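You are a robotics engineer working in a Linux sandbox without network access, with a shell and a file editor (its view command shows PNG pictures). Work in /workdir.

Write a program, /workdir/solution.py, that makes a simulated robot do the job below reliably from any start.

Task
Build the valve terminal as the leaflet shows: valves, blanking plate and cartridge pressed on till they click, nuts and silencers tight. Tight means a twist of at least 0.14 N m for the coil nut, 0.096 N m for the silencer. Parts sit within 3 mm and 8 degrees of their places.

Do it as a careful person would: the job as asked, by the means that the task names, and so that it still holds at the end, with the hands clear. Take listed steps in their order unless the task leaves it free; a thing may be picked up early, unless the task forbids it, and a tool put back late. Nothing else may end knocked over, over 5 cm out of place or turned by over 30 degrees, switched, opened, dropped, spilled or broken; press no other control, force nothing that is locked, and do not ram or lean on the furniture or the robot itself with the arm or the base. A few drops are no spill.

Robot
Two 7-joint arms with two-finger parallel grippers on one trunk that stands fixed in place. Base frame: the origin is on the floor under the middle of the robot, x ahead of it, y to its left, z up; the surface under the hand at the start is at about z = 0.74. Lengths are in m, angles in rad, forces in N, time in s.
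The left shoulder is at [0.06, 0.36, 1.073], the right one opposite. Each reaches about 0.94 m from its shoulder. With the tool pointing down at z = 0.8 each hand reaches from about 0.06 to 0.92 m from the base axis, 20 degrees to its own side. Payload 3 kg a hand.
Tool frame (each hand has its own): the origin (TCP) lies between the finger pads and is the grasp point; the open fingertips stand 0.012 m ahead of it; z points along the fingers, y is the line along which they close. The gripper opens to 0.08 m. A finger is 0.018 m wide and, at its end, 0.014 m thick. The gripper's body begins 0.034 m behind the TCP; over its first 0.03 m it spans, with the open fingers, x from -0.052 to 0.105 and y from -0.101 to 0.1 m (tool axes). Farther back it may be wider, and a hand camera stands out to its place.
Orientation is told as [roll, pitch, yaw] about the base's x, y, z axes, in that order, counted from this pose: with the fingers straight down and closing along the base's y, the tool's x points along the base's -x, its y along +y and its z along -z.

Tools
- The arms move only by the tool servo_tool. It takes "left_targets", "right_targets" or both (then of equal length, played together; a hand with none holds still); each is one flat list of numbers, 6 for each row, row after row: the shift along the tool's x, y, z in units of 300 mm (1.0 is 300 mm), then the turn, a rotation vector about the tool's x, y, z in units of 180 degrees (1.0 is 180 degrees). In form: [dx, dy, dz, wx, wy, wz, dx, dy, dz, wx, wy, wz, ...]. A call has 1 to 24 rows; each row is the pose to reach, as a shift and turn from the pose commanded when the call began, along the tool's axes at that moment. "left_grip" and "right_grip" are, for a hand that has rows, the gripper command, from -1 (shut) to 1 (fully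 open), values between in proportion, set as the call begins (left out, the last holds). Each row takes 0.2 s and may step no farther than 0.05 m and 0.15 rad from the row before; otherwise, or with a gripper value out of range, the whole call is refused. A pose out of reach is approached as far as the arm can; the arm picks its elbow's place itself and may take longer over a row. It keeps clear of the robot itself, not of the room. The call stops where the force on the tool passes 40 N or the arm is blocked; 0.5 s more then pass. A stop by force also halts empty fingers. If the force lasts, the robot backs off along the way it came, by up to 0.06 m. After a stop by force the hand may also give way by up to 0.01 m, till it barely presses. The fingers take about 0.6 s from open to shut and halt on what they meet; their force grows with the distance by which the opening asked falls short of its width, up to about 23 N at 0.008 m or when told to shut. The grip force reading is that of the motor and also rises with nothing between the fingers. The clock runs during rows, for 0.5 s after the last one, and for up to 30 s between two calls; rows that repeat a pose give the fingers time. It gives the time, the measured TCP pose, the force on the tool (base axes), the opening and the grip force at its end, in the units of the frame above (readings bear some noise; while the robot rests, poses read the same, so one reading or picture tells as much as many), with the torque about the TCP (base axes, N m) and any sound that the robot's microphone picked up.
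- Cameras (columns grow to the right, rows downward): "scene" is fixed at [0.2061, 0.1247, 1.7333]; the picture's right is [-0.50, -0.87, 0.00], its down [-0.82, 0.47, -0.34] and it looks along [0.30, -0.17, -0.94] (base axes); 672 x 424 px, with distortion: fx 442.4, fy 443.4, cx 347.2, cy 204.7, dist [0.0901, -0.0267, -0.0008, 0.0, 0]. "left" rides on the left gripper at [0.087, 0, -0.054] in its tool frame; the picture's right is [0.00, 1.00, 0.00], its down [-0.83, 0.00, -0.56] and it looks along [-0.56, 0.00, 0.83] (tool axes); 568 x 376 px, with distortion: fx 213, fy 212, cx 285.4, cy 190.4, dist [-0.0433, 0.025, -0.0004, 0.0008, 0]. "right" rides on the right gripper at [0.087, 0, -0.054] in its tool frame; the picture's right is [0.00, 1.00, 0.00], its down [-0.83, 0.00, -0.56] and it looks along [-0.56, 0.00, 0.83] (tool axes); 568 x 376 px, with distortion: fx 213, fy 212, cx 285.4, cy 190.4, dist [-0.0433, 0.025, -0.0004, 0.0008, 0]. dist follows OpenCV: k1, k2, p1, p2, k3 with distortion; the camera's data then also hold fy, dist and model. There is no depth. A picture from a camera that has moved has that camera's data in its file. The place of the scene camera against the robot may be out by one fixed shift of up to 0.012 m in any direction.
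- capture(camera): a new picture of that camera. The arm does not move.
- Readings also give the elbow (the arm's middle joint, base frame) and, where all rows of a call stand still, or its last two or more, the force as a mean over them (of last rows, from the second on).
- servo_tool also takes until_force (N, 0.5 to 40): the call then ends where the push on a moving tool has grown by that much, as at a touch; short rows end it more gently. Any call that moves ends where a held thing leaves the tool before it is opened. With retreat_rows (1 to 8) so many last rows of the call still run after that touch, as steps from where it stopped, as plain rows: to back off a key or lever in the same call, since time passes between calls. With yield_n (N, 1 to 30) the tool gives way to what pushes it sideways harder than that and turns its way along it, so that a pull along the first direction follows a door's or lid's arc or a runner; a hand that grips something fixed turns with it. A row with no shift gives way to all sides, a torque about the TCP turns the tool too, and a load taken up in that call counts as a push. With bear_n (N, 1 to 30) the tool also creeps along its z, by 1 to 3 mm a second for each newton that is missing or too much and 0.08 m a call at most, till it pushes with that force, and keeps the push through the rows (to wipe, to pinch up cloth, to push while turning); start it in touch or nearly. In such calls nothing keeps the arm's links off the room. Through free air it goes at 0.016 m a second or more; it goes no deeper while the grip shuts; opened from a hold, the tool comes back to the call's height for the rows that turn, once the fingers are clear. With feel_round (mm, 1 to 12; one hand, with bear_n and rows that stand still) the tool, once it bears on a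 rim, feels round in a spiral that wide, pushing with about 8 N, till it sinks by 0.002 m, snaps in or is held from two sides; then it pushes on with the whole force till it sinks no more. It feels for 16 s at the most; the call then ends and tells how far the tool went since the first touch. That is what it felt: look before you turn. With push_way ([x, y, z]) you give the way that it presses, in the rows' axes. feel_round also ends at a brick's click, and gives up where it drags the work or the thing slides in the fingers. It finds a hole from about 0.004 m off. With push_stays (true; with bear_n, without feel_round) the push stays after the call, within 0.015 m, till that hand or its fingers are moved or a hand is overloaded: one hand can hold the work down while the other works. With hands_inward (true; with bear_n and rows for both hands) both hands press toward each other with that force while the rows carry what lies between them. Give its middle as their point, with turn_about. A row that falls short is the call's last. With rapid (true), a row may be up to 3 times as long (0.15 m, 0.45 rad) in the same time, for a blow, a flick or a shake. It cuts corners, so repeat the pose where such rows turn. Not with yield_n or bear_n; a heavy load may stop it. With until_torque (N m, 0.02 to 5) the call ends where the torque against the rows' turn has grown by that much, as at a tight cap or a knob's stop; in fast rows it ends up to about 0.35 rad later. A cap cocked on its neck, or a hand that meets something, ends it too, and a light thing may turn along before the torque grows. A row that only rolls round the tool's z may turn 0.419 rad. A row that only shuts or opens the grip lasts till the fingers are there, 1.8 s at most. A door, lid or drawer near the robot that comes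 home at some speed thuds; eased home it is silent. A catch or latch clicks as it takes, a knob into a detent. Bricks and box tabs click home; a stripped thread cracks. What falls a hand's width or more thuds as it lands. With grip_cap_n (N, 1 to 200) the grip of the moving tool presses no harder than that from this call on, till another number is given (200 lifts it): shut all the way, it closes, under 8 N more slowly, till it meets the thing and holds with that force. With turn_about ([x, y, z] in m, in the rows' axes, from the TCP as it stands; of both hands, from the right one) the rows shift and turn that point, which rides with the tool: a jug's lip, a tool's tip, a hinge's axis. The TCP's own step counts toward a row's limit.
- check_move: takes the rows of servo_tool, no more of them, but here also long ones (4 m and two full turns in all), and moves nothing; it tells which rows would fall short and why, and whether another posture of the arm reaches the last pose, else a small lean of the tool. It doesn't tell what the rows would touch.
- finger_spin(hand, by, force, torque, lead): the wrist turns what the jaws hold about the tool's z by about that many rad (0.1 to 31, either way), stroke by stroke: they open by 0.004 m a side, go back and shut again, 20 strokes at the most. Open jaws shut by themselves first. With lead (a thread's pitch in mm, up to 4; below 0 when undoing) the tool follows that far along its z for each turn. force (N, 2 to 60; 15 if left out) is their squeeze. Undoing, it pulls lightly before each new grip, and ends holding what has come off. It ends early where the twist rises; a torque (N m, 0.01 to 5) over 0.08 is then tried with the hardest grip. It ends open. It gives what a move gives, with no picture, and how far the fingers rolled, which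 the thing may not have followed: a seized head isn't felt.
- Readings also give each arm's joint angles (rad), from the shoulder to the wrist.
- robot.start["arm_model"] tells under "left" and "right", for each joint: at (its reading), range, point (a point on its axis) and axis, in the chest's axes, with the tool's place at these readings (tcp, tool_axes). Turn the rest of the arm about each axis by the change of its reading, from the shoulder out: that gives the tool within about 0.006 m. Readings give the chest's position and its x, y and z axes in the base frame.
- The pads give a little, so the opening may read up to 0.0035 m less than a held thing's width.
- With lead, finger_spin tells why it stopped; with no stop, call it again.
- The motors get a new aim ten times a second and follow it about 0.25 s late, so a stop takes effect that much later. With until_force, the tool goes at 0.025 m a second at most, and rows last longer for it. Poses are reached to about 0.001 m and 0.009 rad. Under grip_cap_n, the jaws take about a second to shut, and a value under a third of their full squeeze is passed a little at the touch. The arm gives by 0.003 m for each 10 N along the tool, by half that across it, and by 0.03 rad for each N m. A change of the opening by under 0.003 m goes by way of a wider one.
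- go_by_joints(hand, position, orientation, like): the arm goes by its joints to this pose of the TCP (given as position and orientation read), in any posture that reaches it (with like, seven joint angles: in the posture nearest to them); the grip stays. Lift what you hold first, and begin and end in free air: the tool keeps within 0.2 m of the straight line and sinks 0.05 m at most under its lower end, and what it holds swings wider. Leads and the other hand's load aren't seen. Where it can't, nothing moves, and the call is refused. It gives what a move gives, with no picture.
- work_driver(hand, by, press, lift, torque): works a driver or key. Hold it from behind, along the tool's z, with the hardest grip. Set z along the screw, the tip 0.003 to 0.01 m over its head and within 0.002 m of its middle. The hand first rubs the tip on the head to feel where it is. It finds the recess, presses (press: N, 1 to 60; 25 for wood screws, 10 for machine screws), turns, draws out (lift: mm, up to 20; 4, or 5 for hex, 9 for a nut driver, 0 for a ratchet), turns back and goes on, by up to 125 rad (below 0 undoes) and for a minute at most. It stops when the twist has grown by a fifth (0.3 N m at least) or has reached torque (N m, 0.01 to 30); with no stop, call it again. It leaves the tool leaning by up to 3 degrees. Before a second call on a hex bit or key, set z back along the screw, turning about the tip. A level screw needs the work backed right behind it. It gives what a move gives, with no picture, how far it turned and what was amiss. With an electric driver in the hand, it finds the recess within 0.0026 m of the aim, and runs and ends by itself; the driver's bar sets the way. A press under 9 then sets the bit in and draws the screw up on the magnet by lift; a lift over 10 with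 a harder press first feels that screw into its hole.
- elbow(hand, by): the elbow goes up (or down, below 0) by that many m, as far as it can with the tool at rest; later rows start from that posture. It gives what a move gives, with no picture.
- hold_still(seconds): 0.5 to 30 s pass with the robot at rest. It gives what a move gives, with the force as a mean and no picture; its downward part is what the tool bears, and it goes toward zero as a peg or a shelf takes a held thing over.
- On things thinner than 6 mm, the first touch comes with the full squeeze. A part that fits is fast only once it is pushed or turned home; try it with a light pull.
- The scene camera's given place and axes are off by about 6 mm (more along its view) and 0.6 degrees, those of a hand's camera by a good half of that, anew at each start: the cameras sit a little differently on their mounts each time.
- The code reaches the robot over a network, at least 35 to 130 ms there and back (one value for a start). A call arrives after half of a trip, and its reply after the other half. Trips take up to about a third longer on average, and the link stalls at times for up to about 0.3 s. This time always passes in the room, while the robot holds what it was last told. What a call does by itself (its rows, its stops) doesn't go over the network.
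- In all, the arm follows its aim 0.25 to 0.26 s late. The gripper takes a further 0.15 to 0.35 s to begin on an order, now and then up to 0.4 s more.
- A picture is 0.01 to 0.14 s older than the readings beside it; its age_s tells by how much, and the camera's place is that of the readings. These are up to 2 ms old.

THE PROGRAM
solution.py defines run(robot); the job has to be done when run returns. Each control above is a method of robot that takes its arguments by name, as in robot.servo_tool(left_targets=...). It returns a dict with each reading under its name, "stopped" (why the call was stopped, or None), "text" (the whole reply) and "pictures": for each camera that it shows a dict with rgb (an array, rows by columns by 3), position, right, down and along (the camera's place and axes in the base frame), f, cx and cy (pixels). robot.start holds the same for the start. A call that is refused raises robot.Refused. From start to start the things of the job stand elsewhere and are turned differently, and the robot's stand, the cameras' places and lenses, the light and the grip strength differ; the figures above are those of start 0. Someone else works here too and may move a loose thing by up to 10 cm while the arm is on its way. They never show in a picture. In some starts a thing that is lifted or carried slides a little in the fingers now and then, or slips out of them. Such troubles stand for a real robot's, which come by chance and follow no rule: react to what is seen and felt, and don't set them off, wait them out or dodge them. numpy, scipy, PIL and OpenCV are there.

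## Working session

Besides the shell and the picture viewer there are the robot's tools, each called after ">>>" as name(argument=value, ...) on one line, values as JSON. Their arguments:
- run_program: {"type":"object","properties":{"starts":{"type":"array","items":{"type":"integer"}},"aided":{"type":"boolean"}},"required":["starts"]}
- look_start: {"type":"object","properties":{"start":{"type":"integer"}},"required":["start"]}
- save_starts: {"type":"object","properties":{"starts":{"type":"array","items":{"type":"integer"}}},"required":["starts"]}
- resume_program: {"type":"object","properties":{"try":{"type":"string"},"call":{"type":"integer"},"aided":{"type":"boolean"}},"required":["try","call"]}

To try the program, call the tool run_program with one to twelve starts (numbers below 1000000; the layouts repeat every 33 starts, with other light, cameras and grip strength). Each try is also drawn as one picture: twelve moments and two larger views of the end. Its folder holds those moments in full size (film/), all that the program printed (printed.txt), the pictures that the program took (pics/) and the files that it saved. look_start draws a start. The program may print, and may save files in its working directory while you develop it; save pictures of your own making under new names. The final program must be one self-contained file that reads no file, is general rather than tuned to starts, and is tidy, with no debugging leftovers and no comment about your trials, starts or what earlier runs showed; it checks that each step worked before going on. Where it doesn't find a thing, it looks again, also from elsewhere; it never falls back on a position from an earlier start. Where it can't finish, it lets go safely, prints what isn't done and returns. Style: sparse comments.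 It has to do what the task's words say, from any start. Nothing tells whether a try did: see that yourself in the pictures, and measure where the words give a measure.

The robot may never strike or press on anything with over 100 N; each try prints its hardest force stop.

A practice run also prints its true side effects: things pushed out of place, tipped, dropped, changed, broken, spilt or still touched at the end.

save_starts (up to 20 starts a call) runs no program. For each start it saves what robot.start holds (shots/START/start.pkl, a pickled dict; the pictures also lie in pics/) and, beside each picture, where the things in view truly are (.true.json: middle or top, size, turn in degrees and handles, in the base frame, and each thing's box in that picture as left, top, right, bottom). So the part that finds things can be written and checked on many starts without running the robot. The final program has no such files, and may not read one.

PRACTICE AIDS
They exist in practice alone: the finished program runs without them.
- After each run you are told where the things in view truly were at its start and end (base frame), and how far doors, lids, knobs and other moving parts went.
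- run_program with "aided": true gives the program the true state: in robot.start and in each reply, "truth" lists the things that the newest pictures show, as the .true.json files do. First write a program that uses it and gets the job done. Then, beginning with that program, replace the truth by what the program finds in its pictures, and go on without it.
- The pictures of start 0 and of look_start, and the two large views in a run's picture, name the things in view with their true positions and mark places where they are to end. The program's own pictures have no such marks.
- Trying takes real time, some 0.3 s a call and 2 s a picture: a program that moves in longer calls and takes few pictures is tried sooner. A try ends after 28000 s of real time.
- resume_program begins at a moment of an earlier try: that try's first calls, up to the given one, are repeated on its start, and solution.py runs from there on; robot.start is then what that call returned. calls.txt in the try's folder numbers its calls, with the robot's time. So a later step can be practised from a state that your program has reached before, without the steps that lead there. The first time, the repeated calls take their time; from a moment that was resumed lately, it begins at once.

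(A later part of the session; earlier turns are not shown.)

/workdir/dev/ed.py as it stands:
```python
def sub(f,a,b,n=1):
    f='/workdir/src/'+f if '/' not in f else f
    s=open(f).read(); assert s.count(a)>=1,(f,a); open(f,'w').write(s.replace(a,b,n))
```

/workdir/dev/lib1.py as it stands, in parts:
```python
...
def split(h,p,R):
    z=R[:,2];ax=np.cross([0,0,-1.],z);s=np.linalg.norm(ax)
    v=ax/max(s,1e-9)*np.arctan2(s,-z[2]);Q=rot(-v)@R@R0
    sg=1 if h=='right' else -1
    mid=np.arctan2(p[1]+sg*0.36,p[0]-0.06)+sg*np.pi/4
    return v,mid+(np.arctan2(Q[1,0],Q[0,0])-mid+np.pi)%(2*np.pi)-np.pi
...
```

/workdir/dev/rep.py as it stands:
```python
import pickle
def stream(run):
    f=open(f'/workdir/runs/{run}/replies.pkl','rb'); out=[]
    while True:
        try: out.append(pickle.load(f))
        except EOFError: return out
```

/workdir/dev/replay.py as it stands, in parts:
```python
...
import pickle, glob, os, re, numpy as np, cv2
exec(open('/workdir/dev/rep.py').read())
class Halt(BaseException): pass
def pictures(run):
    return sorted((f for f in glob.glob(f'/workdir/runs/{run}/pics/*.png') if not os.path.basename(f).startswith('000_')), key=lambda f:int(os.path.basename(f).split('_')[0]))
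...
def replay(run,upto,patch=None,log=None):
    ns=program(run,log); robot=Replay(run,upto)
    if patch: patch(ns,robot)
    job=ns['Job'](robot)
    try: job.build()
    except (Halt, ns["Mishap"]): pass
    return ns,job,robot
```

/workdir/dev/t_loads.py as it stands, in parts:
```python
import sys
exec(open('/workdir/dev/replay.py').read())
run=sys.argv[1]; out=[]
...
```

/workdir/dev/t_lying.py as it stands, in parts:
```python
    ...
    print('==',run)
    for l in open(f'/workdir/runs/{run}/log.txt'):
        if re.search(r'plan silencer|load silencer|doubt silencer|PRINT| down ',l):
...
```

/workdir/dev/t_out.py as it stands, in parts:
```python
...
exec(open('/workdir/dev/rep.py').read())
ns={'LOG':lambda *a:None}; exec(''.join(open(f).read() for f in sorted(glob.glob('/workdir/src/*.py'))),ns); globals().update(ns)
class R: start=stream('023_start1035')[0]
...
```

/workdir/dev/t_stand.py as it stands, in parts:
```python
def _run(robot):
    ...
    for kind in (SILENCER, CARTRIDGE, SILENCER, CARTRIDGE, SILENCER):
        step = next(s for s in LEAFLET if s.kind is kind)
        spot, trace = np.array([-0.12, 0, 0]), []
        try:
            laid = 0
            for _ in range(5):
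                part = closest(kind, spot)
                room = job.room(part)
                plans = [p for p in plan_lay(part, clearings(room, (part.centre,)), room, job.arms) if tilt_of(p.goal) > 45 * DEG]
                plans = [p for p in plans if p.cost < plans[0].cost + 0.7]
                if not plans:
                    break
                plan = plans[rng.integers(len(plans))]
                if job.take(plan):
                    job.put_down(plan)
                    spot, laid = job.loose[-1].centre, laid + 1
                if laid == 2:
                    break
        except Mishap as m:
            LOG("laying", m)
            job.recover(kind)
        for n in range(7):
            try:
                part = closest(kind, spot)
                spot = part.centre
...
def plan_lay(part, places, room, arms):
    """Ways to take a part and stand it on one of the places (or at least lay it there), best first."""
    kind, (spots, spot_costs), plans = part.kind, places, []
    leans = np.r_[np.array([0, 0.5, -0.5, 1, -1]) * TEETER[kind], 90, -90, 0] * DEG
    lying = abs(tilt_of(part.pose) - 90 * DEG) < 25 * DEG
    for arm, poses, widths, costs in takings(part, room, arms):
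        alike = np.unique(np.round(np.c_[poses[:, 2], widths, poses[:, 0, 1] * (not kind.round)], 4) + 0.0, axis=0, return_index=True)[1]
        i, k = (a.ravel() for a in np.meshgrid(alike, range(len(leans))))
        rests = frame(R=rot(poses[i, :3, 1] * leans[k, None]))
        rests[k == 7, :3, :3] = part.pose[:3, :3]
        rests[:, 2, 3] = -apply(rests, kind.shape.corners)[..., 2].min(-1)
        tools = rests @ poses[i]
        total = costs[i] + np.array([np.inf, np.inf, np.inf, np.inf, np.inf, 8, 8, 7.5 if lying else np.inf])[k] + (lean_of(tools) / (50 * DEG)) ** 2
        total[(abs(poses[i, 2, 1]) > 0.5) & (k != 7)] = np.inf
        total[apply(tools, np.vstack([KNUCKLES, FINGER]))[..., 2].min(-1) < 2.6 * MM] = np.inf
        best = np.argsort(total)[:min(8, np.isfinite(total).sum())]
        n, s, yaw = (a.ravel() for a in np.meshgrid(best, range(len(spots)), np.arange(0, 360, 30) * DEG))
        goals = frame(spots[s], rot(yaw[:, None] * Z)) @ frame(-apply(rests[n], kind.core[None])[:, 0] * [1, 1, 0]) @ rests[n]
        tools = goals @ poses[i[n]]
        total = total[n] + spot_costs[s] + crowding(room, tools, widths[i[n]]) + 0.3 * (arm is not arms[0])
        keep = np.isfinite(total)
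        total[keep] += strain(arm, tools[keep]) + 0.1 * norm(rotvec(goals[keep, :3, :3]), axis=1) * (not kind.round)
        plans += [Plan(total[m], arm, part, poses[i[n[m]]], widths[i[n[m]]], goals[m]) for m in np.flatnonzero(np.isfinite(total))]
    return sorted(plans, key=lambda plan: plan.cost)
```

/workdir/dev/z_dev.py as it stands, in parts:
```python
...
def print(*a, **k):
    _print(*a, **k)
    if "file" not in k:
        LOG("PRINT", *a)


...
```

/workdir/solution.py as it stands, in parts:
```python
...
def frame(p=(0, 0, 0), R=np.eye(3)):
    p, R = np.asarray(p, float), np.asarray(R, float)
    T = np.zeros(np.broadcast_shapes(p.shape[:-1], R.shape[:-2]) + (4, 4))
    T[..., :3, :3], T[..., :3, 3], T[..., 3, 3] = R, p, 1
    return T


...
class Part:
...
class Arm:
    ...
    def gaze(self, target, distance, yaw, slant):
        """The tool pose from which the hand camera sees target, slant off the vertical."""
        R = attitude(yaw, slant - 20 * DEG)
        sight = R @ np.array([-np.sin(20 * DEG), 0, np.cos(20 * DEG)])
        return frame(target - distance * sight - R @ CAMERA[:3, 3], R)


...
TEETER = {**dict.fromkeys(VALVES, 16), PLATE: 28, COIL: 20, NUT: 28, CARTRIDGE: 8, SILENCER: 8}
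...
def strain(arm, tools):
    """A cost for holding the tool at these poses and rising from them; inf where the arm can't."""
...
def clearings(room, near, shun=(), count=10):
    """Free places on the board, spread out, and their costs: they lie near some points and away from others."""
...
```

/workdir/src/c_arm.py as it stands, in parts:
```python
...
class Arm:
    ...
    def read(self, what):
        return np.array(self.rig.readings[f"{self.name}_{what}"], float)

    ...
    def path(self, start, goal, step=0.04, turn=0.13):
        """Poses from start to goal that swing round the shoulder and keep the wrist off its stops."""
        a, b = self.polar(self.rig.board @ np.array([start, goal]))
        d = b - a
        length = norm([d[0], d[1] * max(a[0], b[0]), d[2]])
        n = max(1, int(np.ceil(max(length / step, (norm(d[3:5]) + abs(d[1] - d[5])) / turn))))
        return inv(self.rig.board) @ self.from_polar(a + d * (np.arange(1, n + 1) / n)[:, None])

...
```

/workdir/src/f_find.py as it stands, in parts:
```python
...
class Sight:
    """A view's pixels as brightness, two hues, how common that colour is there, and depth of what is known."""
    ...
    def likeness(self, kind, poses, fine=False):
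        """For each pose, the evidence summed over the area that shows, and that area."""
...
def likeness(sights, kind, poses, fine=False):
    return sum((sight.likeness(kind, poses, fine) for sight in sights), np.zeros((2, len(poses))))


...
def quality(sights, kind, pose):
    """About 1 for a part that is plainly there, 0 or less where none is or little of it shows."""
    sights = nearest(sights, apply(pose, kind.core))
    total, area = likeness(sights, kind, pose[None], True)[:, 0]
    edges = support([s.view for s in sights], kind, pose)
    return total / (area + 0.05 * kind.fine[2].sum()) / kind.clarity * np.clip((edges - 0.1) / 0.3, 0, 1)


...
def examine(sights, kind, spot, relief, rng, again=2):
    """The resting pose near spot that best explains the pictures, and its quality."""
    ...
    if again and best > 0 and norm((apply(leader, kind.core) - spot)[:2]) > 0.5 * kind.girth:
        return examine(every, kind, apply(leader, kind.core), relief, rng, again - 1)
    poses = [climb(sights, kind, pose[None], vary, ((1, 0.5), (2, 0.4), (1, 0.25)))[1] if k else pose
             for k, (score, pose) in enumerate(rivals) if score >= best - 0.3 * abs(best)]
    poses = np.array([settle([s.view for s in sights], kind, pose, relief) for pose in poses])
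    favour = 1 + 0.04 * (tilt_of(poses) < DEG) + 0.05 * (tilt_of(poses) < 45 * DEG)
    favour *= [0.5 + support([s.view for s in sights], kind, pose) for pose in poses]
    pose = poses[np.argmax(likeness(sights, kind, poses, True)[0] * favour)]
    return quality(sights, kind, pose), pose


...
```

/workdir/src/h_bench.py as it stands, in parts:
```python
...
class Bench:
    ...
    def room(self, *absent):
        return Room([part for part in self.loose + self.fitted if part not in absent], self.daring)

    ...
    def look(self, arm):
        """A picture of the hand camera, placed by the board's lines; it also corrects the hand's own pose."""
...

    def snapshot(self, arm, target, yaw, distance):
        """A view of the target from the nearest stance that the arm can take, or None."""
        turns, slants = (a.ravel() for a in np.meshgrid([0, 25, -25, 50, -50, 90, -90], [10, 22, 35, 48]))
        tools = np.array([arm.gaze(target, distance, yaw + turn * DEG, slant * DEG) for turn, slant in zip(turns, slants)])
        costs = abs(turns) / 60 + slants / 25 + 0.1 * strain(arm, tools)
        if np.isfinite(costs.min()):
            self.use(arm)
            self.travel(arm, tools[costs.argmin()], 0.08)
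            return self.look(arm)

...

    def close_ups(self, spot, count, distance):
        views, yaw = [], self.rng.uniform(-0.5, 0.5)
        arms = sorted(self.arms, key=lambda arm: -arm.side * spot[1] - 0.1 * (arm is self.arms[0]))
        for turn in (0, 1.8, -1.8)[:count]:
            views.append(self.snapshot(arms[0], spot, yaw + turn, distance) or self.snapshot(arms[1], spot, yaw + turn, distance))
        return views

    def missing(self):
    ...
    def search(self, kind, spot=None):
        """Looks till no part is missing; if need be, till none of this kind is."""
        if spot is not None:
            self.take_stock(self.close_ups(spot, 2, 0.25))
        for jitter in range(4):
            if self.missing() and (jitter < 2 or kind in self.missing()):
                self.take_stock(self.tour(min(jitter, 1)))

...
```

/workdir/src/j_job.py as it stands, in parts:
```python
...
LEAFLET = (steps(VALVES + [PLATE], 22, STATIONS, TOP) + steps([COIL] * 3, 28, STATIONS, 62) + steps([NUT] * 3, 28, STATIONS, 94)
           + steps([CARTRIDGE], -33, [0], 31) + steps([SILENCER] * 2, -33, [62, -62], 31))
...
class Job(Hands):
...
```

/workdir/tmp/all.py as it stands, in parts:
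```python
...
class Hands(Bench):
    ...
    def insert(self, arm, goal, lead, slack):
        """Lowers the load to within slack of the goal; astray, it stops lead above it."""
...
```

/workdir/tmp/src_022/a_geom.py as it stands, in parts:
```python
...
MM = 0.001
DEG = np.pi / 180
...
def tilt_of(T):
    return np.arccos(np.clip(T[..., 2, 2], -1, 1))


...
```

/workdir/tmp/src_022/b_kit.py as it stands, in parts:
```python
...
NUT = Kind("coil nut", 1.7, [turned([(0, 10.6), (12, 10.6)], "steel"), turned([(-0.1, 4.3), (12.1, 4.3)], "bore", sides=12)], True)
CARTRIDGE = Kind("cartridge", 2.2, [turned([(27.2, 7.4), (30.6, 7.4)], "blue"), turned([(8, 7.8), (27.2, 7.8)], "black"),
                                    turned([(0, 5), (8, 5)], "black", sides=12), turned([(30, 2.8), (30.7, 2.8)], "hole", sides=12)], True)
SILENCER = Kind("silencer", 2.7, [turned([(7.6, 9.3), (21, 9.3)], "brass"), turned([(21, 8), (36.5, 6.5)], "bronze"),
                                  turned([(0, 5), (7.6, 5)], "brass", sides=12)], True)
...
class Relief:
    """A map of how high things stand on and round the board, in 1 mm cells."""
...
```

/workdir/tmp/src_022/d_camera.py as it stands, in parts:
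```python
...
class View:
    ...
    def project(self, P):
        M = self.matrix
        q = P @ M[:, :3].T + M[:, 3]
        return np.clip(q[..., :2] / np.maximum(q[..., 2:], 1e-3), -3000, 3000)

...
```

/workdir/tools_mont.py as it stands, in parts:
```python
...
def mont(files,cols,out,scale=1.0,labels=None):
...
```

>>> run_program(starts=[1035,1023,1025,1030,1034,1040,1048,1024], aided=true)

```text
start 1035: the program ran to its end; ended at 451 s after 247 calls; force stops 0; side effects: none; picture: runs/026_start1035/film.png
truly, at the start (base frame, m): solenoid coil middle [0.539, 0.076, 0.764], turned -137.0 degrees; solenoid coil middle [0.729, -0.204, 0.764], turned 35.0 degrees; solenoid coil middle [0.647, -0.232, 0.764], turned 171.0 degrees; red valve middle [0.718, 0.264, 0.781], turned 7.0 degrees; yellow valve middle [0.429, 0.126, 0.778], turned 115.0 degrees; green valve middle [0.493, -0.073, 0.781], turned 137.0 degrees; coil nut middle [0.756, -0.025, 0.754], turned -17.0 degrees; coil nut middle [0.446, 0.231, 0.754], turned -134.0 degrees; coil nut middle [0.418, -0.074, 0.746], turned 25.0 degrees; blanking plate middle [0.752, 0.205, 0.756], turned -61.0 degrees; silencer middle [0.564, 0.308, 0.759], turned -112.0 degrees; silencer middle [0.45, -0.132, 0.766], turned -149.0 degrees; supply cartridge middle [0.467, 0.05, 0.763], turned -81.0 degrees; valve manifold middle [0.641, 0.01, 0.77], turned -90.0 degrees; valve kit board middle [0.606, 0.01, 0.748], turned -90.0 degrees; lab shirt middle [0.557, 0.491, 0.79]
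truly, at the end (base frame, m): solenoid coil middle [0.676, 0.086, 0.826], turned -90.0 degrees; solenoid coil middle [0.676, -0.015, 0.826], turned -91.0 degrees; solenoid coil middle [0.676, 0.036, 0.826], turned -90.0 degrees; red valve middle [0.663, 0.085, 0.819], turned -90.0 degrees; yellow valve middle [0.663, 0.035, 0.819], turned -91.0 degrees; green valve middle [0.663, -0.015, 0.819], turned -89.0 degrees; coil nut middle [0.556, -0.179, 0.754], turned 151.0 degrees; coil nut middle [0.446, 0.231, 0.754], turned -134.0 degrees; coil nut middle [0.418, -0.074, 0.746], turned 25.0 degrees; blanking plate middle [0.663, -0.065, 0.795], turned -90.0 degrees; silencer middle [0.564, 0.308, 0.759], turned -112.0 degrees; silencer middle [0.543, 0.191, 0.766], turned 168.0 degrees; supply cartridge middle [0.467, 0.05, 0.763], turned -81.0 degrees; valve manifold middle [0.641, 0.01, 0.77], turned -90.0 degrees; valve kit board middle [0.606, 0.01, 0.748], turned -90.0 degrees; lab shirt middle [0.557, 0.491, 0.79]
Mishap: the fingers missed the blanking plate.
silencer 0/0
cartridge 0/0
silencer 0/0
cartridge 0/0
silencer 0/175 90/90 0/0
sim 450 s, cpu 46 s, 247 calls

start 1023: the program ran to its end; ended at 412 s after 248 calls; force stops 0; side effects: none; picture: runs/026_start1023/film.png
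truly, at the start (base frame, m): solenoid coil middle [0.425, -0.143, 0.76], turned 59.0 degrees; solenoid coil middle [0.544, -0.06, 0.764], turned -165.0 degrees; solenoid coil middle [0.646, -0.156, 0.764], turned -178.0 degrees; red valve middle [0.451, 0.047, 0.781], turned 138.0 degrees; yellow valve middle [0.486, 0.226, 0.781], turned 150.0 degrees; green valve middle [0.745, 0.002, 0.781], turned -89.0 degrees; coil nut middle [0.452, 0.153, 0.754], turned -134.0 degrees; coil nut middle [0.495, 0.107, 0.754], turned 41.0 degrees; coil nut middle [0.739, 0.13, 0.754], turned -66.0 degrees; blanking plate middle [0.691, 0.297, 0.755], turned -113.0 degrees; silencer middle [0.57, 0.162, 0.766], turned 8.0 degrees; silencer middle [0.77, -0.212, 0.766], turned 6.0 degrees; supply cartridge middle [0.497, -0.099, 0.763], turned 83.0 degrees; lab shirt middle [0.557, 0.491, 0.79]; wash basket middle [0.671, 0.485, 0.77], turned 90.0 degrees; lab shirt middle [0.777, 0.492, 0.79]
truly, at the end (base frame, m): solenoid coil middle [0.676, -0.015, 0.826], turned -90.0 degrees; solenoid coil middle [0.676, 0.035, 0.826], turned -90.0 degrees; solenoid coil middle [0.676, 0.086, 0.826], turned -90.0 degrees; red valve middle [0.663, 0.085, 0.819], turned -91.0 degrees; yellow valve middle [0.663, 0.035, 0.819], turned -90.0 degrees; green valve middle [0.663, -0.015, 0.819], turned -90.0 degrees; coil nut middle [0.452, 0.153, 0.754], turned -134.0 degrees; coil nut middle [0.495, 0.107, 0.754], turned 41.0 degrees; coil nut middle [0.739, 0.13, 0.754], turned -66.0 degrees; blanking plate middle [0.663, -0.065, 0.795], turned -90.0 degrees; silencer middle [0.57, 0.162, 0.766], turned 8.0 degrees; silencer middle [0.77, -0.212, 0.766], turned 6.0 degrees; supply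 cartridge middle [0.497, -0.099, 0.763], turned 83.0 degrees; valve kit board middle [0.606, 0.01, 0.748], turned -90.0 degrees; valve manifold middle [0.641, 0.01, 0.77], turned -90.0 degrees; folded lab shirt middle [0.605, -0.444, 0.769], turned -89.0 degrees
silencer 0/0
cartridge 0/0
silencer 0/0
cartridge 0/0
silencer 0/0
sim 412 s, cpu 43 s, 248 calls

start 1025: the program ran to its end; ended at 443 s after 249 calls; force stops 0; side effects: none; picture: runs/026_start1025/film.png
truly, at the start (base frame, m): solenoid coil middle [0.449, -0.172, 0.764], turned 166.0 degrees; solenoid coil middle [0.33, -0.098, 0.762], turned -133.0 degrees; solenoid coil middle [0.534, -0.289, 0.764], turned -93.0 degrees; red valve middle [0.412, 0.083, 0.781], turned 98.0 degrees; yellow valve middle [0.38, -0.177, 0.781], turned -134.0 degrees; green valve middle [0.414, 0.024, 0.781], turned 5.0 degrees; coil nut middle [0.353, 0.073, 0.754], turned 142.0 degrees; coil nut middle [0.507, 0.116, 0.754], turned 156.0 degrees; coil nut middle [0.654, -0.164, 0.754], turned 84.0 degrees; blanking plate middle [0.587, 0.177, 0.756], turned 158.0 degrees; silencer middle [0.365, 0.158, 0.766], turned -86.0 degrees; silencer middle [0.654, -0.255, 0.766], turned -70.0 degrees; supply cartridge middle [0.665, -0.106, 0.763], turned -128.0 degrees; valve manifold middle [0.541, -0.09, 0.77], turned -90.0 degrees; valve kit board middle [0.506, -0.09, 0.748], turned -90.0 degrees; lab shirt middle [0.457, 0.391, 0.79]
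truly, at the end (base frame, m): solenoid coil middle [0.576, -0.065, 0.826], turned -90.0 degrees; solenoid coil middle [0.575, -0.115, 0.826], turned -90.0 degrees; solenoid coil middle [0.576, -0.015, 0.826], turned -89.0 degrees; red valve middle [0.563, -0.015, 0.819], turned -90.0 degrees; yellow valve middle [0.563, -0.065, 0.819], turned -90.0 degrees; green valve middle [0.563, -0.115, 0.819], turned -90.0 degrees; coil nut middle [0.353, 0.073, 0.754], turned 142.0 degrees; coil nut middle [0.507, 0.116, 0.754], turned 156.0 degrees; coil nut middle [0.654, -0.164, 0.754], turned 84.0 degrees; blanking plate middle [0.563, -0.165, 0.795], turned -90.0 degrees; silencer middle [0.365, 0.158, 0.766], turned -86.0 degrees; silencer middle [0.654, -0.255, 0.766], turned -70.0 degrees; supply cartridge middle [0.415, -0.089, 0.763], turned -15.0 degrees; lab shirt middle [0.457, 0.391, 0.79]; wash basket middle [0.571, 0.385, 0.77], turned 90.0 degrees; valve kit board middle [0.506, -0.09, 0.748], turned -90.0 degrees
Mishap: the yellow valve slipped out of the fingers.
Mishap: the green valve slipped out of the fingers.
silencer 0/0
cartridge 0/0
silencer 0/0
cartridge 0/0
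silencer 0/0
sim 443 s, cpu 48 s, 249 calls

start 1030: the program ran to its end; ended at 411 s after 243 calls; force stops 0; side effects: none; picture: runs/026_start1030/film.png
truly, at the start (base frame, m): solenoid coil middle [0.591, -0.313, 0.764], turned 137.0 degrees; solenoid coil middle [0.687, -0.097, 0.764], turned -68.0 degrees; solenoid coil middle [0.404, -0.305, 0.764], turned -129.0 degrees; red valve middle [0.403, 0.127, 0.781], turned -18.0 degrees; yellow valve middle [0.347, -0.136, 0.753], turned -3.0 degrees; green valve middle [0.438, -0.133, 0.781], turned 5.0 degrees; coil nut middle [0.504, 0.023, 0.754], turned 100.0 degrees; coil nut middle [0.495, -0.155, 0.754], turned 115.0 degrees; coil nut middle [0.705, 0.078, 0.754], turned 124.0 degrees; blanking plate middle [0.394, -0.206, 0.756], turned -132.0 degrees; silencer middle [0.622, 0.13, 0.766], turned 61.0 degrees; silencer middle [0.531, -0.264, 0.766], turned -52.0 degrees; supply cartridge middle [0.674, -0.318, 0.763], turned -175.0 degrees; valve manifold middle [0.591, -0.09, 0.77], turned -90.0 degrees; valve kit board middle [0.556, -0.09, 0.748], turned -90.0 degrees; folded lab shirt middle [0.555, -0.544, 0.769], turned -89.0 degrees
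truly, at the end (base frame, m): solenoid coil middle [0.626, -0.114, 0.826], turned -91.0 degrees; solenoid coil middle [0.626, -0.014, 0.826], turned -90.0 degrees; solenoid coil middle [0.626, -0.066, 0.826], turned -90.0 degrees; red valve middle [0.613, -0.015, 0.819], turned -90.0 degrees; yellow valve middle [0.613, -0.065, 0.819], turned -90.0 degrees; green valve middle [0.613, -0.115, 0.819], turned -90.0 degrees; coil nut middle [0.504, 0.023, 0.754], turned 100.0 degrees; coil nut middle [0.495, -0.155, 0.754], turned 115.0 degrees; coil nut middle [0.705, 0.078, 0.754], turned 124.0 degrees; blanking plate middle [0.613, -0.165, 0.795], turned -90.0 degrees; silencer middle [0.622, 0.13, 0.766], turned 61.0 degrees; silencer middle [0.531, -0.264, 0.766], turned -52.0 degrees; supply cartridge middle [0.471, -0.232, 0.763], turned -101.0 degrees; valve manifold middle [0.591, -0.09, 0.77], turned -90.0 degrees; valve kit board middle [0.556, -0.09, 0.748], turned -90.0 degrees; folded lab shirt middle [0.555, -0.544, 0.769], turned -89.0 degrees
Mishap: the fingers missed the coil.
silencer 0/177 noplan
cartridge 0/0
silencer 0/176 noplan
cartridge 0/8 doubt 0/9 0/0
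silencer 0/0
sim 411 s, cpu 52 s, 243 calls

start 1034: the program ran to its end; ended at 333 s after 195 calls; force stops 0; side effects: none; picture: runs/026_start1034/film.png
truly, at the start (base frame, m): solenoid coil middle [0.562, -0.255, 0.764], turned 118.0 degrees; solenoid coil middle [0.568, -0.108, 0.764], turned -90.0 degrees; solenoid coil middle [0.808, -0.348, 0.764], turned -35.0 degrees; red valve middle [0.714, 0.077, 0.781], turned -90.0 degrees; yellow valve middle [0.501, -0.153, 0.781], turned -123.0 degrees; green valve middle [0.512, 0.12, 0.781], turned 171.0 degrees; coil nut middle [0.505, -0.003, 0.754], turned -118.0 degrees; coil nut middle [0.462, -0.015, 0.746], turned 124.0 degrees; coil nut middle [0.592, -0.153, 0.754], turned 38.0 degrees; blanking plate middle [0.524, -0.05, 0.756], turned 104.0 degrees; silencer middle [0.806, -0.087, 0.766], turned -143.0 degrees; silencer middle [0.626, -0.355, 0.766], turned 42.0 degrees; supply cartridge middle [0.799, -0.274, 0.763], turned -133.0 degrees; lab shirt middle [0.607, 0.341, 0.79]; wash basket middle [0.721, 0.335, 0.77], turned 90.0 degrees; lab shirt middle [0.827, 0.342, 0.79]
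truly, at the end (base frame, m): solenoid coil middle [0.726, -0.115, 0.826], turned -91.0 degrees; solenoid coil middle [0.726, -0.065, 0.826], turned -89.0 degrees; solenoid coil middle [0.726, -0.165, 0.826], turned -89.0 degrees; red valve middle [0.713, -0.065, 0.819], turned -89.0 degrees; yellow valve middle [0.713, -0.115, 0.819], turned -91.0 degrees; green valve middle [0.713, -0.165, 0.819], turned -90.0 degrees; coil nut middle [0.505, -0.003, 0.754], turned -118.0 degrees; coil nut middle [0.462, -0.015, 0.746], turned 124.0 degrees; coil nut middle [0.592, -0.153, 0.754], turned 38.0 degrees; blanking plate middle [0.713, -0.215, 0.795], turned -90.0 degrees; silencer middle [0.555, -0.341, 0.766], turned -137.0 degrees; silencer middle [0.626, -0.355, 0.766], turned 42.0 degrees; supply cartridge middle [0.799, -0.274, 0.763], turned -133.0 degrees; valve kit board middle [0.656, -0.14, 0.748], turned -90.0 degrees; valve manifold middle [0.691, -0.14, 0.77], turned -90.0 degrees; folded lab shirt middle [0.655, -0.594, 0.769], turned -89.0 degrees
silencer 0/0
cartridge 0/0
silencer 0/0
cartridge 0/0
silencer 0/0
sim 333 s, cpu 35 s, 195 calls

start 1040: the program ran to its end; ended at 371 s after 194 calls; force stops 0; side effects: none; picture: runs/026_start1040/film.png
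truly, at the start (base frame, m): solenoid coil middle [0.37, -0.165, 0.756], turned -169.0 degrees; solenoid coil middle [0.401, -0.078, 0.764], turned -2.0 degrees; solenoid coil middle [0.458, -0.325, 0.764], turned -142.0 degrees; red valve middle [0.708, 0.01, 0.781], turned 21.0 degrees; yellow valve middle [0.429, 0.098, 0.781], turned -90.0 degrees; green valve middle [0.398, 0.157, 0.781], turned -141.0 degrees; coil nut middle [0.377, 0.055, 0.746], turned -138.0 degrees; coil nut middle [0.449, -0.176, 0.754], turned -60.0 degrees; coil nut middle [0.46, -0.264, 0.754], turned -111.0 degrees; blanking plate middle [0.641, 0.124, 0.756], turned -31.0 degrees; silencer middle [0.707, -0.067, 0.766], turned 133.0 degrees; silencer middle [0.676, -0.282, 0.766], turned -136.0 degrees; supply cartridge middle [0.548, -0.258, 0.763], turned 123.0 degrees; valve manifold middle [0.591, -0.09, 0.77], turned -90.0 degrees; folded lab shirt middle [0.555, -0.544, 0.769], turned -89.0 degrees; valve kit board middle [0.556, -0.09, 0.748], turned -90.0 degrees
truly, at the end (base frame, m): solenoid coil middle [0.626, -0.065, 0.826], turned -91.0 degrees; solenoid coil middle [0.626, -0.114, 0.826], turned -90.0 degrees; solenoid coil middle [0.626, -0.015, 0.826], turned -90.0 degrees; red valve middle [0.613, -0.015, 0.819], turned -91.0 degrees; yellow valve middle [0.613, -0.065, 0.819], turned -90.0 degrees; green valve middle [0.613, -0.115, 0.819], turned -90.0 degrees; coil nut middle [0.377, 0.055, 0.746], turned -138.0 degrees; coil nut middle [0.449, -0.176, 0.754], turned -60.0 degrees; coil nut middle [0.46, -0.264, 0.754], turned -111.0 degrees; blanking plate middle [0.613, -0.165, 0.795], turned -90.0 degrees; silencer middle [0.467, -0.03, 0.766],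 turned 141.0 degrees; silencer middle [0.676, -0.282, 0.766], turned -136.0 degrees; supply cartridge middle [0.459, -0.101, 0.763], turned -129.0 degrees; valve manifold middle [0.591, -0.09, 0.77], turned -90.0 degrees; valve kit board middle [0.556, -0.09, 0.748], turned -90.0 degrees; folded lab shirt middle [0.555, -0.544, 0.769], turned -89.0 degrees
silencer 0/0
cartridge 0/0
silencer 0/175 noplan
cartridge 0/7 0/0
silencer 0/177 noplan
sim 371 s, cpu 39 s, 194 calls

start 1048: the program ran to its end; ended at 301 s after 165 calls; force stops 0; side effects: none; picture: runs/026_start1048/film.png
truly, at the start (base frame, m): solenoid coil middle [0.601, -0.169, 0.764], turned -123.0 degrees; solenoid coil middle [0.552, -0.225, 0.764], turned -82.0 degrees; solenoid coil middle [0.57, -0.101, 0.764], turned -57.0 degrees; red valve middle [0.623, 0.167, 0.781], turned -178.0 degrees; yellow valve middle [0.5, 0.212, 0.781], turned 47.0 degrees; green valve middle [0.563, 0.036, 0.781], turned 0.0 degrees; coil nut middle [0.774, 0.246, 0.754], turned 21.0 degrees; coil nut middle [0.613, -0.223, 0.754], turned 24.0 degrees; coil nut middle [0.699, 0.268, 0.754], turned 138.0 degrees; blanking plate middle [0.568, 0.183, 0.756], turned -83.0 degrees; silencer middle [0.783, 0.114, 0.766], turned -95.0 degrees; silencer middle [0.6, -0.029, 0.766], turned 53.0 degrees; supply cartridge middle [0.52, -0.155, 0.763], turned 115.0 degrees; valve manifold middle [0.691, 0.01, 0.77], turned -90.0 degrees; lab shirt middle [0.607, 0.491, 0.79]; valve kit board middle [0.656, 0.01, 0.748], turned -90.0 degrees
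truly, at the end (base frame, m): solenoid coil middle [0.726, 0.086, 0.826], turned -90.0 degrees; solenoid coil middle [0.726, -0.015, 0.826], turned -90.0 degrees; solenoid coil middle [0.726, 0.035, 0.826], turned -90.0 degrees; red valve middle [0.713, 0.085, 0.819], turned -90.0 degrees; yellow valve middle [0.713, 0.035, 0.819], turned -91.0 degrees; green valve middle [0.713, -0.015, 0.819], turned -91.0 degrees; coil nut middle [0.774, 0.246, 0.754], turned 21.0 degrees; coil nut middle [0.613, -0.223, 0.754], turned 24.0 degrees; coil nut middle [0.699, 0.268, 0.754], turned 138.0 degrees; blanking plate middle [0.713, -0.065, 0.795], turned -90.0 degrees; silencer middle [0.544, 0.111, 0.766], turned 129.0 degrees; silencer middle [0.6, -0.029, 0.766], turned 53.0 degrees; valve manifold middle [0.691, 0.01, 0.77], turned -90.0 degrees; valve kit board middle [0.656, 0.01, 0.748], turned -90.0 degrees; lab shirt middle [0.607, 0.491, 0.79]; valve kit leaflet middle [0.964, -0.011, 0.873], turned -91.0 degrees
silencer 0/0
cartridge 0/0
silencer 0/176 noplan
cartridge 0/0
silencer 0/0
sim 300 s, cpu 38 s, 165 calls

start 1024: the program ran to its end; ended at 410 s after 218 calls; force stops 0; side effects: none; picture: runs/026_start1024/film.png
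truly, at the start (base frame, m): solenoid coil middle [0.608, -0.061, 0.764], turned -158.0 degrees; solenoid coil middle [0.669, -0.186, 0.764], turned 172.0 degrees; solenoid coil middle [0.53, -0.15, 0.761], turned 129.0 degrees; red valve middle [0.588, 0.277, 0.781], turned 0.0 degrees; yellow valve middle [0.661, 0.232, 0.781], turned -16.0 degrees; green valve middle [0.535, 0.301, 0.777], turned -171.0 degrees; coil nut middle [0.551, -0.014, 0.754], turned -115.0 degrees; coil nut middle [0.748, -0.216, 0.754], turned 54.0 degrees; coil nut middle [0.661, 0.307, 0.746], turned 36.0 degrees; blanking plate middle [0.641, 0.123, 0.756], turned -30.0 degrees; silencer middle [0.566, 0.16, 0.766], turned 170.0 degrees; silencer middle [0.694, -0.24, 0.766], turned -160.0 degrees; supply cartridge middle [0.593, -0.144, 0.763], turned -110.0 degrees; folded lab shirt middle [0.705, -0.444, 0.769], turned -89.0 degrees; folded lab shirt middle [0.722, -0.439, 0.749], turned -91.0 degrees; lab shirt middle [0.657, 0.491, 0.79]
truly, at the end (base frame, m): solenoid coil middle [0.776, 0.086, 0.826], turned -90.0 degrees; solenoid coil middle [0.776, 0.036, 0.826], turned -90.0 degrees; solenoid coil middle [0.776, -0.015, 0.826], turned -91.0 degrees; red valve middle [0.763, 0.085, 0.819], turned -90.0 degrees; yellow valve middle [0.763, 0.035, 0.819], turned -89.0 degrees; green valve middle [0.763, -0.015, 0.819], turned -90.0 degrees; coil nut middle [0.551, -0.014, 0.754], turned -115.0 degrees; coil nut middle [0.748, -0.216, 0.754], turned 54.0 degrees; coil nut middle [0.661, 0.307, 0.746], turned 36.0 degrees; blanking plate middle [0.763, -0.065, 0.795], turned -90.0 degrees; silencer middle [0.566, 0.16, 0.766], turned 170.0 degrees; silencer middle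 [0.694, -0.24, 0.766], turned -160.0 degrees; supply cartridge middle [0.593, -0.144, 0.763], turned -110.0 degrees; valve kit board middle [0.706, 0.01, 0.748], turned -90.0 degrees; valve manifold middle [0.741, 0.01, 0.77], turned -90.0 degrees; lab shirt middle [0.657, 0.491, 0.79]
silencer 0/0
cartridge 0/0
silencer 0/0
cartridge 0/0
silencer 0/0
sim 410 s, cpu 45 s, 218 calls
```

```bash
cd /workdir; cat > dev/t_flip.py <<'EOF'
import sys,time,glob,re,numpy as np
exec(open('/workdir/dev/replay.py').read())
text=''.join(open(f).read() for f in sorted(glob.glob('/workdir/src/*.py')))
text=text.replace("    return quality(sights, kind, pose), pose\n","    SEEN.append((tilt_of(poses) / DEG, likeness(sights, kind, poses, True), favour))\n    return quality(sights, kind, pose), pose\n")
SEEN=[]
ns={'LOG':lambda *a:None,'SEEN':SEEN}; exec(text,ns); globals().update({k:v for k,v in ns.items() if k!='run'})
np.set_printoptions(precision=2,suppress=True,linewidth=200)
crops=[]
for run in sys.argv[1:]:
    S=stream(run); pics=pictures(run)
    caps=[(i,x) for i,x in enumerate(S) if i and x[0]=='capture']
    class R:
        start=S[0]; Refused=KeyError
        def capture(camera): return R.now
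    job=Job(R); views={}
    states=[l for l in open(f'/workdir/runs/{run}/log.txt') if 'STATE' in l]
    need={int(l.split()[0]) for l in states}
    for k,((i,x),f) in enumerate(zip(caps,pics)):
        if k<10 or i in need or (k+1<len(caps) and caps[k+1][0] in need):
            c=x[1]['camera']; x[2]['pictures'][c]['rgb']=cv2.imread(f)[...,::-1].copy(); R.now=x[2]
            job.fitted=LEAFLET[:7] if k>=10 else []
            views[i]=job.look(job.rig.arms[c])
    for l in states:
        n=int(l.split()[0]); kind={'silencer':SILENCER,'cartridge':CARTRIDGE,'coil':NUT}[l.split()[3]]
        spot=np.array(re.search(r'\[(.*?)\]',l).group(1).split(),float)*MM
        vs=[views[i] for i in sorted(views) if i<=n][-2:]
        q,pose=examine([Sight(v,job.fitted) for v in vs],kind,spot,Relief(job.fitted),job.rng)
        t,(tot,area),fav=SEEN[-1]
        print(run,kind.name,l.split()[-1],'now %.0f q %.2f'%(tilt_of(pose)/DEG,q),t.round(),tot*1000,tot/area,fav)
        if kind is SILENCER:
            for v in vs:
                u=v.project(spot).astype(int); crops.append(v.rgb[u[1]-24:u[1]+24,u[0]-24:u[0]+24,::-1])
sys.path.insert(0,'/workdir'); from tools_mont import mont
mont(crops,8,'/workdir/tmp/flip.png',3)
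EOF
python3 dev/t_flip.py 026_start1030 026_start1040 026_start1048 026_start1035; grep -E "laying|plan s|MISHAP" runs/026_start1023/log.txt | head
```

```text
026_start1030 silencer 0/177 now 0 q 0.91 [  0.   0. 128. 166.] [1.49 1.5  1.14 1.52] [2.99 2.98 1.16 2.3 ] [1.   1.   0.74 0.85]
026_start1030 cartridge 0/0 now 0 q 0.52 [0. 0.] [0.63 0.66] [1.3  1.35] [1.22 1.21]
026_start1030 silencer 0/176 now 0 q 0.91 [  0.  18. 165.] [1.5  1.39 1.52] [2.98 1.92 2.61] [1.06 0.85 0.87]
026_start1030 cartridge 0/8 now 9 q 0.49 [0. 9.] [0.59 0.61] [1.24 1.26] [1.22 1.2 ]
026_start1030 cartridge 0/9 now 0 q 0.48 [0. 0.] [0.6 0.6] [1.24 1.24] [1.17 1.21]
026_start1030 cartridge 0/0 now 0 q 0.48 [0. 0.] [0.61 0.62] [1.25 1.26] [1.22 1.19]
026_start1030 silencer 0/0 now 0 q 0.90 [  0.   0. 163.] [1.45 1.46 1.49] [2.98 2.96 2.48] [1.08 1.06 0.81]
026_start1040 silencer 0/0 now 0 q 0.90 [  0.   0. 159. 176.] [1.49 1.52 1.45 1.57] [2.94 2.95 2.13 2.72] [1.07 1.1  0.9  0.97]
026_start1040 cartridge 0/0 now 0 q 0.48 [ 0.  0. 64.] [0.58 0.59 0.52] [1.24 1.24 1.41] [1.19 1.2  0.81]
026_start1040 silencer 0/175 now 0 q 0.89 [  0.   0. 163.] [1.5  1.49 1.47] [2.95 2.91 2.51] [0.97 1.07 0.87]
026_start1040 cartridge 0/7 now 0 q 0.51 [ 0.  8. 67.] [0.62 0.59 0.48] [1.33 1.23 1.41] [1.18 1.16 0.87]
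026_start1040 cartridge 0/0 now 0 q 0.47 [0. 0.] [0.59 0.59] [1.24 1.23] [1.16 1.19]
026_start1040 silencer 0/177 now 177 q 0.88 [  0.   0. 174. 177.] [1.47 1.48 1.67 1.61] [2.92 2.91 2.9  2.84] [1.05 1.06 0.93 1.  ]
026_start1048 silencer 0/0 now 0 q 0.89 [  0.   0.  90. 175.] [1.46 1.47 0.83 1.7 ] [2.94 2.94 0.78 2.86] [1.04 1.04 0.7  0.88]
026_start1048 cartridge 0/0 now 0 q 0.48 [0. 9.] [0.6  0.54] [1.25 1.13] [1.21 1.12]
026_start1048 silencer 0/176 now 0 q 0.90 [  0.   0. 158.] [1.5  1.49 1.49] [2.97 2.98 2.3 ] [1.06 1.04 0.79]
026_start1048 cartridge 0/0 now 0 q 0.49 [0. 0.] [0.62 0.6 ] [1.29 1.25] [1.12 1.14]
026_start1048 silencer 0/0 now 0 q 0.90 [  0.   0. 176.] [1.46 1.48 1.66] [2.98 2.98 2.9 ] [1.08 1.08 0.93]
026_start1035 silencer 0/0 now 0 q 0.90 [  0.   0. 140. 176.] [1.53 1.5  1.07 1.64] [2.96 2.95 1.22 2.82] [1.13 1.12 0.79 0.96]
026_start1035 cartridge 0/0 now 0 q 0.52 [0. 8.] [0.65 0.61] [1.35 1.24] [1.19 1.18]
026_start1035 silencer 0/0 now 0 q 0.90 [  0.   0. 175.] [1.53 1.52 1.63] [2.96 2.96 2.69] [1.09 1.1  0.91]
026_start1035 cartridge 0/0 now 0 q 0.50 [0. 7.] [0.63 0.62] [1.29 1.26] [1.19 1.2 ]
026_start1035 silencer 0/175 now 0 q 0.90 [  0.   0. 143. 175.] [1.49 1.49 1.07 1.59] [2.95 2.93 1.22 2.69] [1.14 1.1  0.75 1.  ]
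026_start1035 silencer 90/90 now 90 q 0.97 [ 90.  90. 135.] [3.1  3.1  2.49] [2.9  2.9  2.41] [1.04 1.03 0.77]
026_start1035 silencer 0/0 now 0 q 0.90 [  0.   0. 178.] [1.53 1.53 1.69] [2.93 2.91 2.97] [1.14 1.14 0.95]
```

View /workdir/tmp/flip.png

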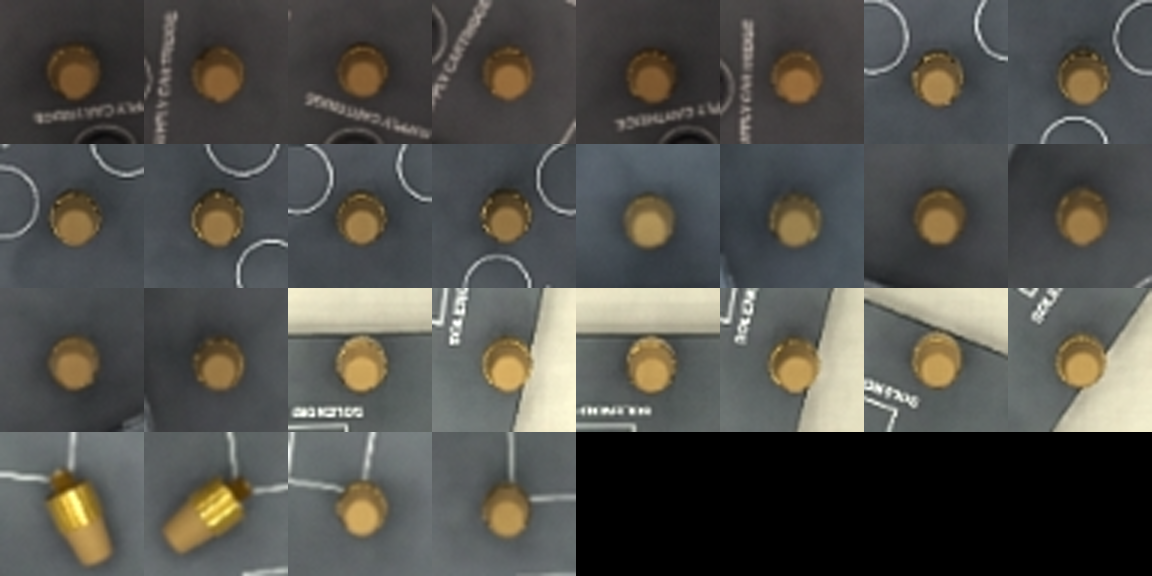

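```bash
cd /workdir; python3 - <<'EOF'
exec(open('dev/ed.py').read())
sub('h_bench.py','''    def snapshot(self, arm, target, yaw, distance):
        """A view of the target from the nearest stance that the arm can take, or None."""
        turns, slants = (a.ravel() for a in np.meshgrid([0, 25, -25, 50, -50, 90, -90], [10, 22, 35, 48]))
        tools = np.array([arm.gaze(target, distance, yaw + turn * DEG, slant * DEG) for turn, slant in zip(turns, slants)])
        costs = abs(turns) / 60 + slants / 25 + 0.1 * strain(arm, tools)
''','''    def snapshot(self, arm, target, yaw, distance, slant=10):
        """A view of the target from the nearest stance that the arm can take, or None."""
        turns, slants = (a.ravel() for a in np.meshgrid([0, 25, -25, 50, -50, 90, -90], [10, 22, 35, 48]))
        tools = np.array([arm.gaze(target, distance, *angles) for angles in zip(yaw + turns * DEG, slants * DEG)])
        costs = abs(turns) / 60 + abs(slants - slant) / 25 + 0.1 * strain(arm, tools)
''')
sub('h_bench.py','''    def close_ups(self, spot, count, distance):
        views, yaw = [], self.rng.uniform(-0.5, 0.5)
        arms = sorted(self.arms, key=lambda arm: -arm.side * spot[1] - 0.1 * (arm is self.arms[0]))
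        for turn in (0, 1.8, -1.8)[:count]:
            views.append(self.snapshot(arms[0], spot, yaw + turn, distance) or self.snapshot(arms[1], spot, yaw + turn, distance))
        return views
''','''    def close_ups(self, spot):
        """Views of a spot from above and, to tell which end of a part is up, from two sides."""
        yaw = self.rng.uniform(-0.5, 0.5)
        near, far = sorted(self.arms, key=lambda arm: -arm.side * spot[1] - 0.1 * (arm is self.arms[0]))
        stances = [(spot, yaw + turn, 0.25, slant) for turn, slant in ((-1.1, 35), (0, 10), (1.1, 35))]
        return [self.snapshot(near, *stance) or self.snapshot(far, *stance) for stance in stances]
''')
sub('h_bench.py','self.close_ups(spot, 2, 0.25)','self.close_ups(spot)')
t=open('dev/t_stand.py').read()
t=t.replace('[np.inf, np.inf, np.inf, np.inf, np.inf, 8, 8,','[np.inf, np.inf, np.inf, 0, 0, np.inf, np.inf,').replace('* TEETER[kind]','* 38').replace('if tilt_of(p.goal) > 45 * DEG]',']').replace('if laid == 2','if laid == 1').replace('plans[0].cost + 0.7','plans[0].cost + 1.2')
open('dev/t_stand.py','w').write(t)
EOF
grep -n "close_ups" src/*.py; cat src/*.py dev/z_dev.py dev/t_stand.py > solution.py; python3 -m py_compile solution.py; cat > tmp/t.py <<'EOF'
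import sys,time,glob,numpy as np
exec(open('/workdir/dev/rep.py').read())
t=open('/workdir/dev/t_stand.py').read()
ns={'LOG':lambda *a:None}; exec(''.join(open(f).read() for f in sorted(glob.glob('/workdir/src/*.py')))+t,ns); globals().update(ns)
class R: start=stream('023_start1035')[0]
job=Job(R); job.fitted=LEAFLET[:7]
for kind in (SILENCER,CARTRIDGE):
    p=Part(kind,frame([-0.15,0.1,0])); room=job.room()
    plans=plan_lay(p,clearings(room,(p.centre,)),room,job.arms); print(len(plans),[(round(x.cost,1),round(tilt_of(x.goal)/DEG)) for x in plans[:60:6]])
EOF
python3 tmp/t.py
```

```text
src/h_bench.py:137:    def close_ups(self, spot):
src/h_bench.py:171:            self.take_stock(self.close_ups(spot))
1315 [(np.float64(0.7), 38), (np.float64(0.7), 38), (np.float64(0.7), 38), (np.float64(0.7), 38), (np.float64(0.7), 38), (np.float64(0.7), 38), (np.float64(0.7), 38), (np.float64(0.7), 38), (np.float64(0.8), 38), (np.float64(0.8), 38)]
1344 [(np.float64(0.7), 38), (np.float64(0.7), 38), (np.float64(0.7), 38), (np.float64(0.7), 38), (np.float64(0.7), 38), (np.float64(0.7), 38), (np.float64(0.7), 38), (np.float64(0.8), 38), (np.float64(0.8), 38), (np.float64(0.8), 38)]
```

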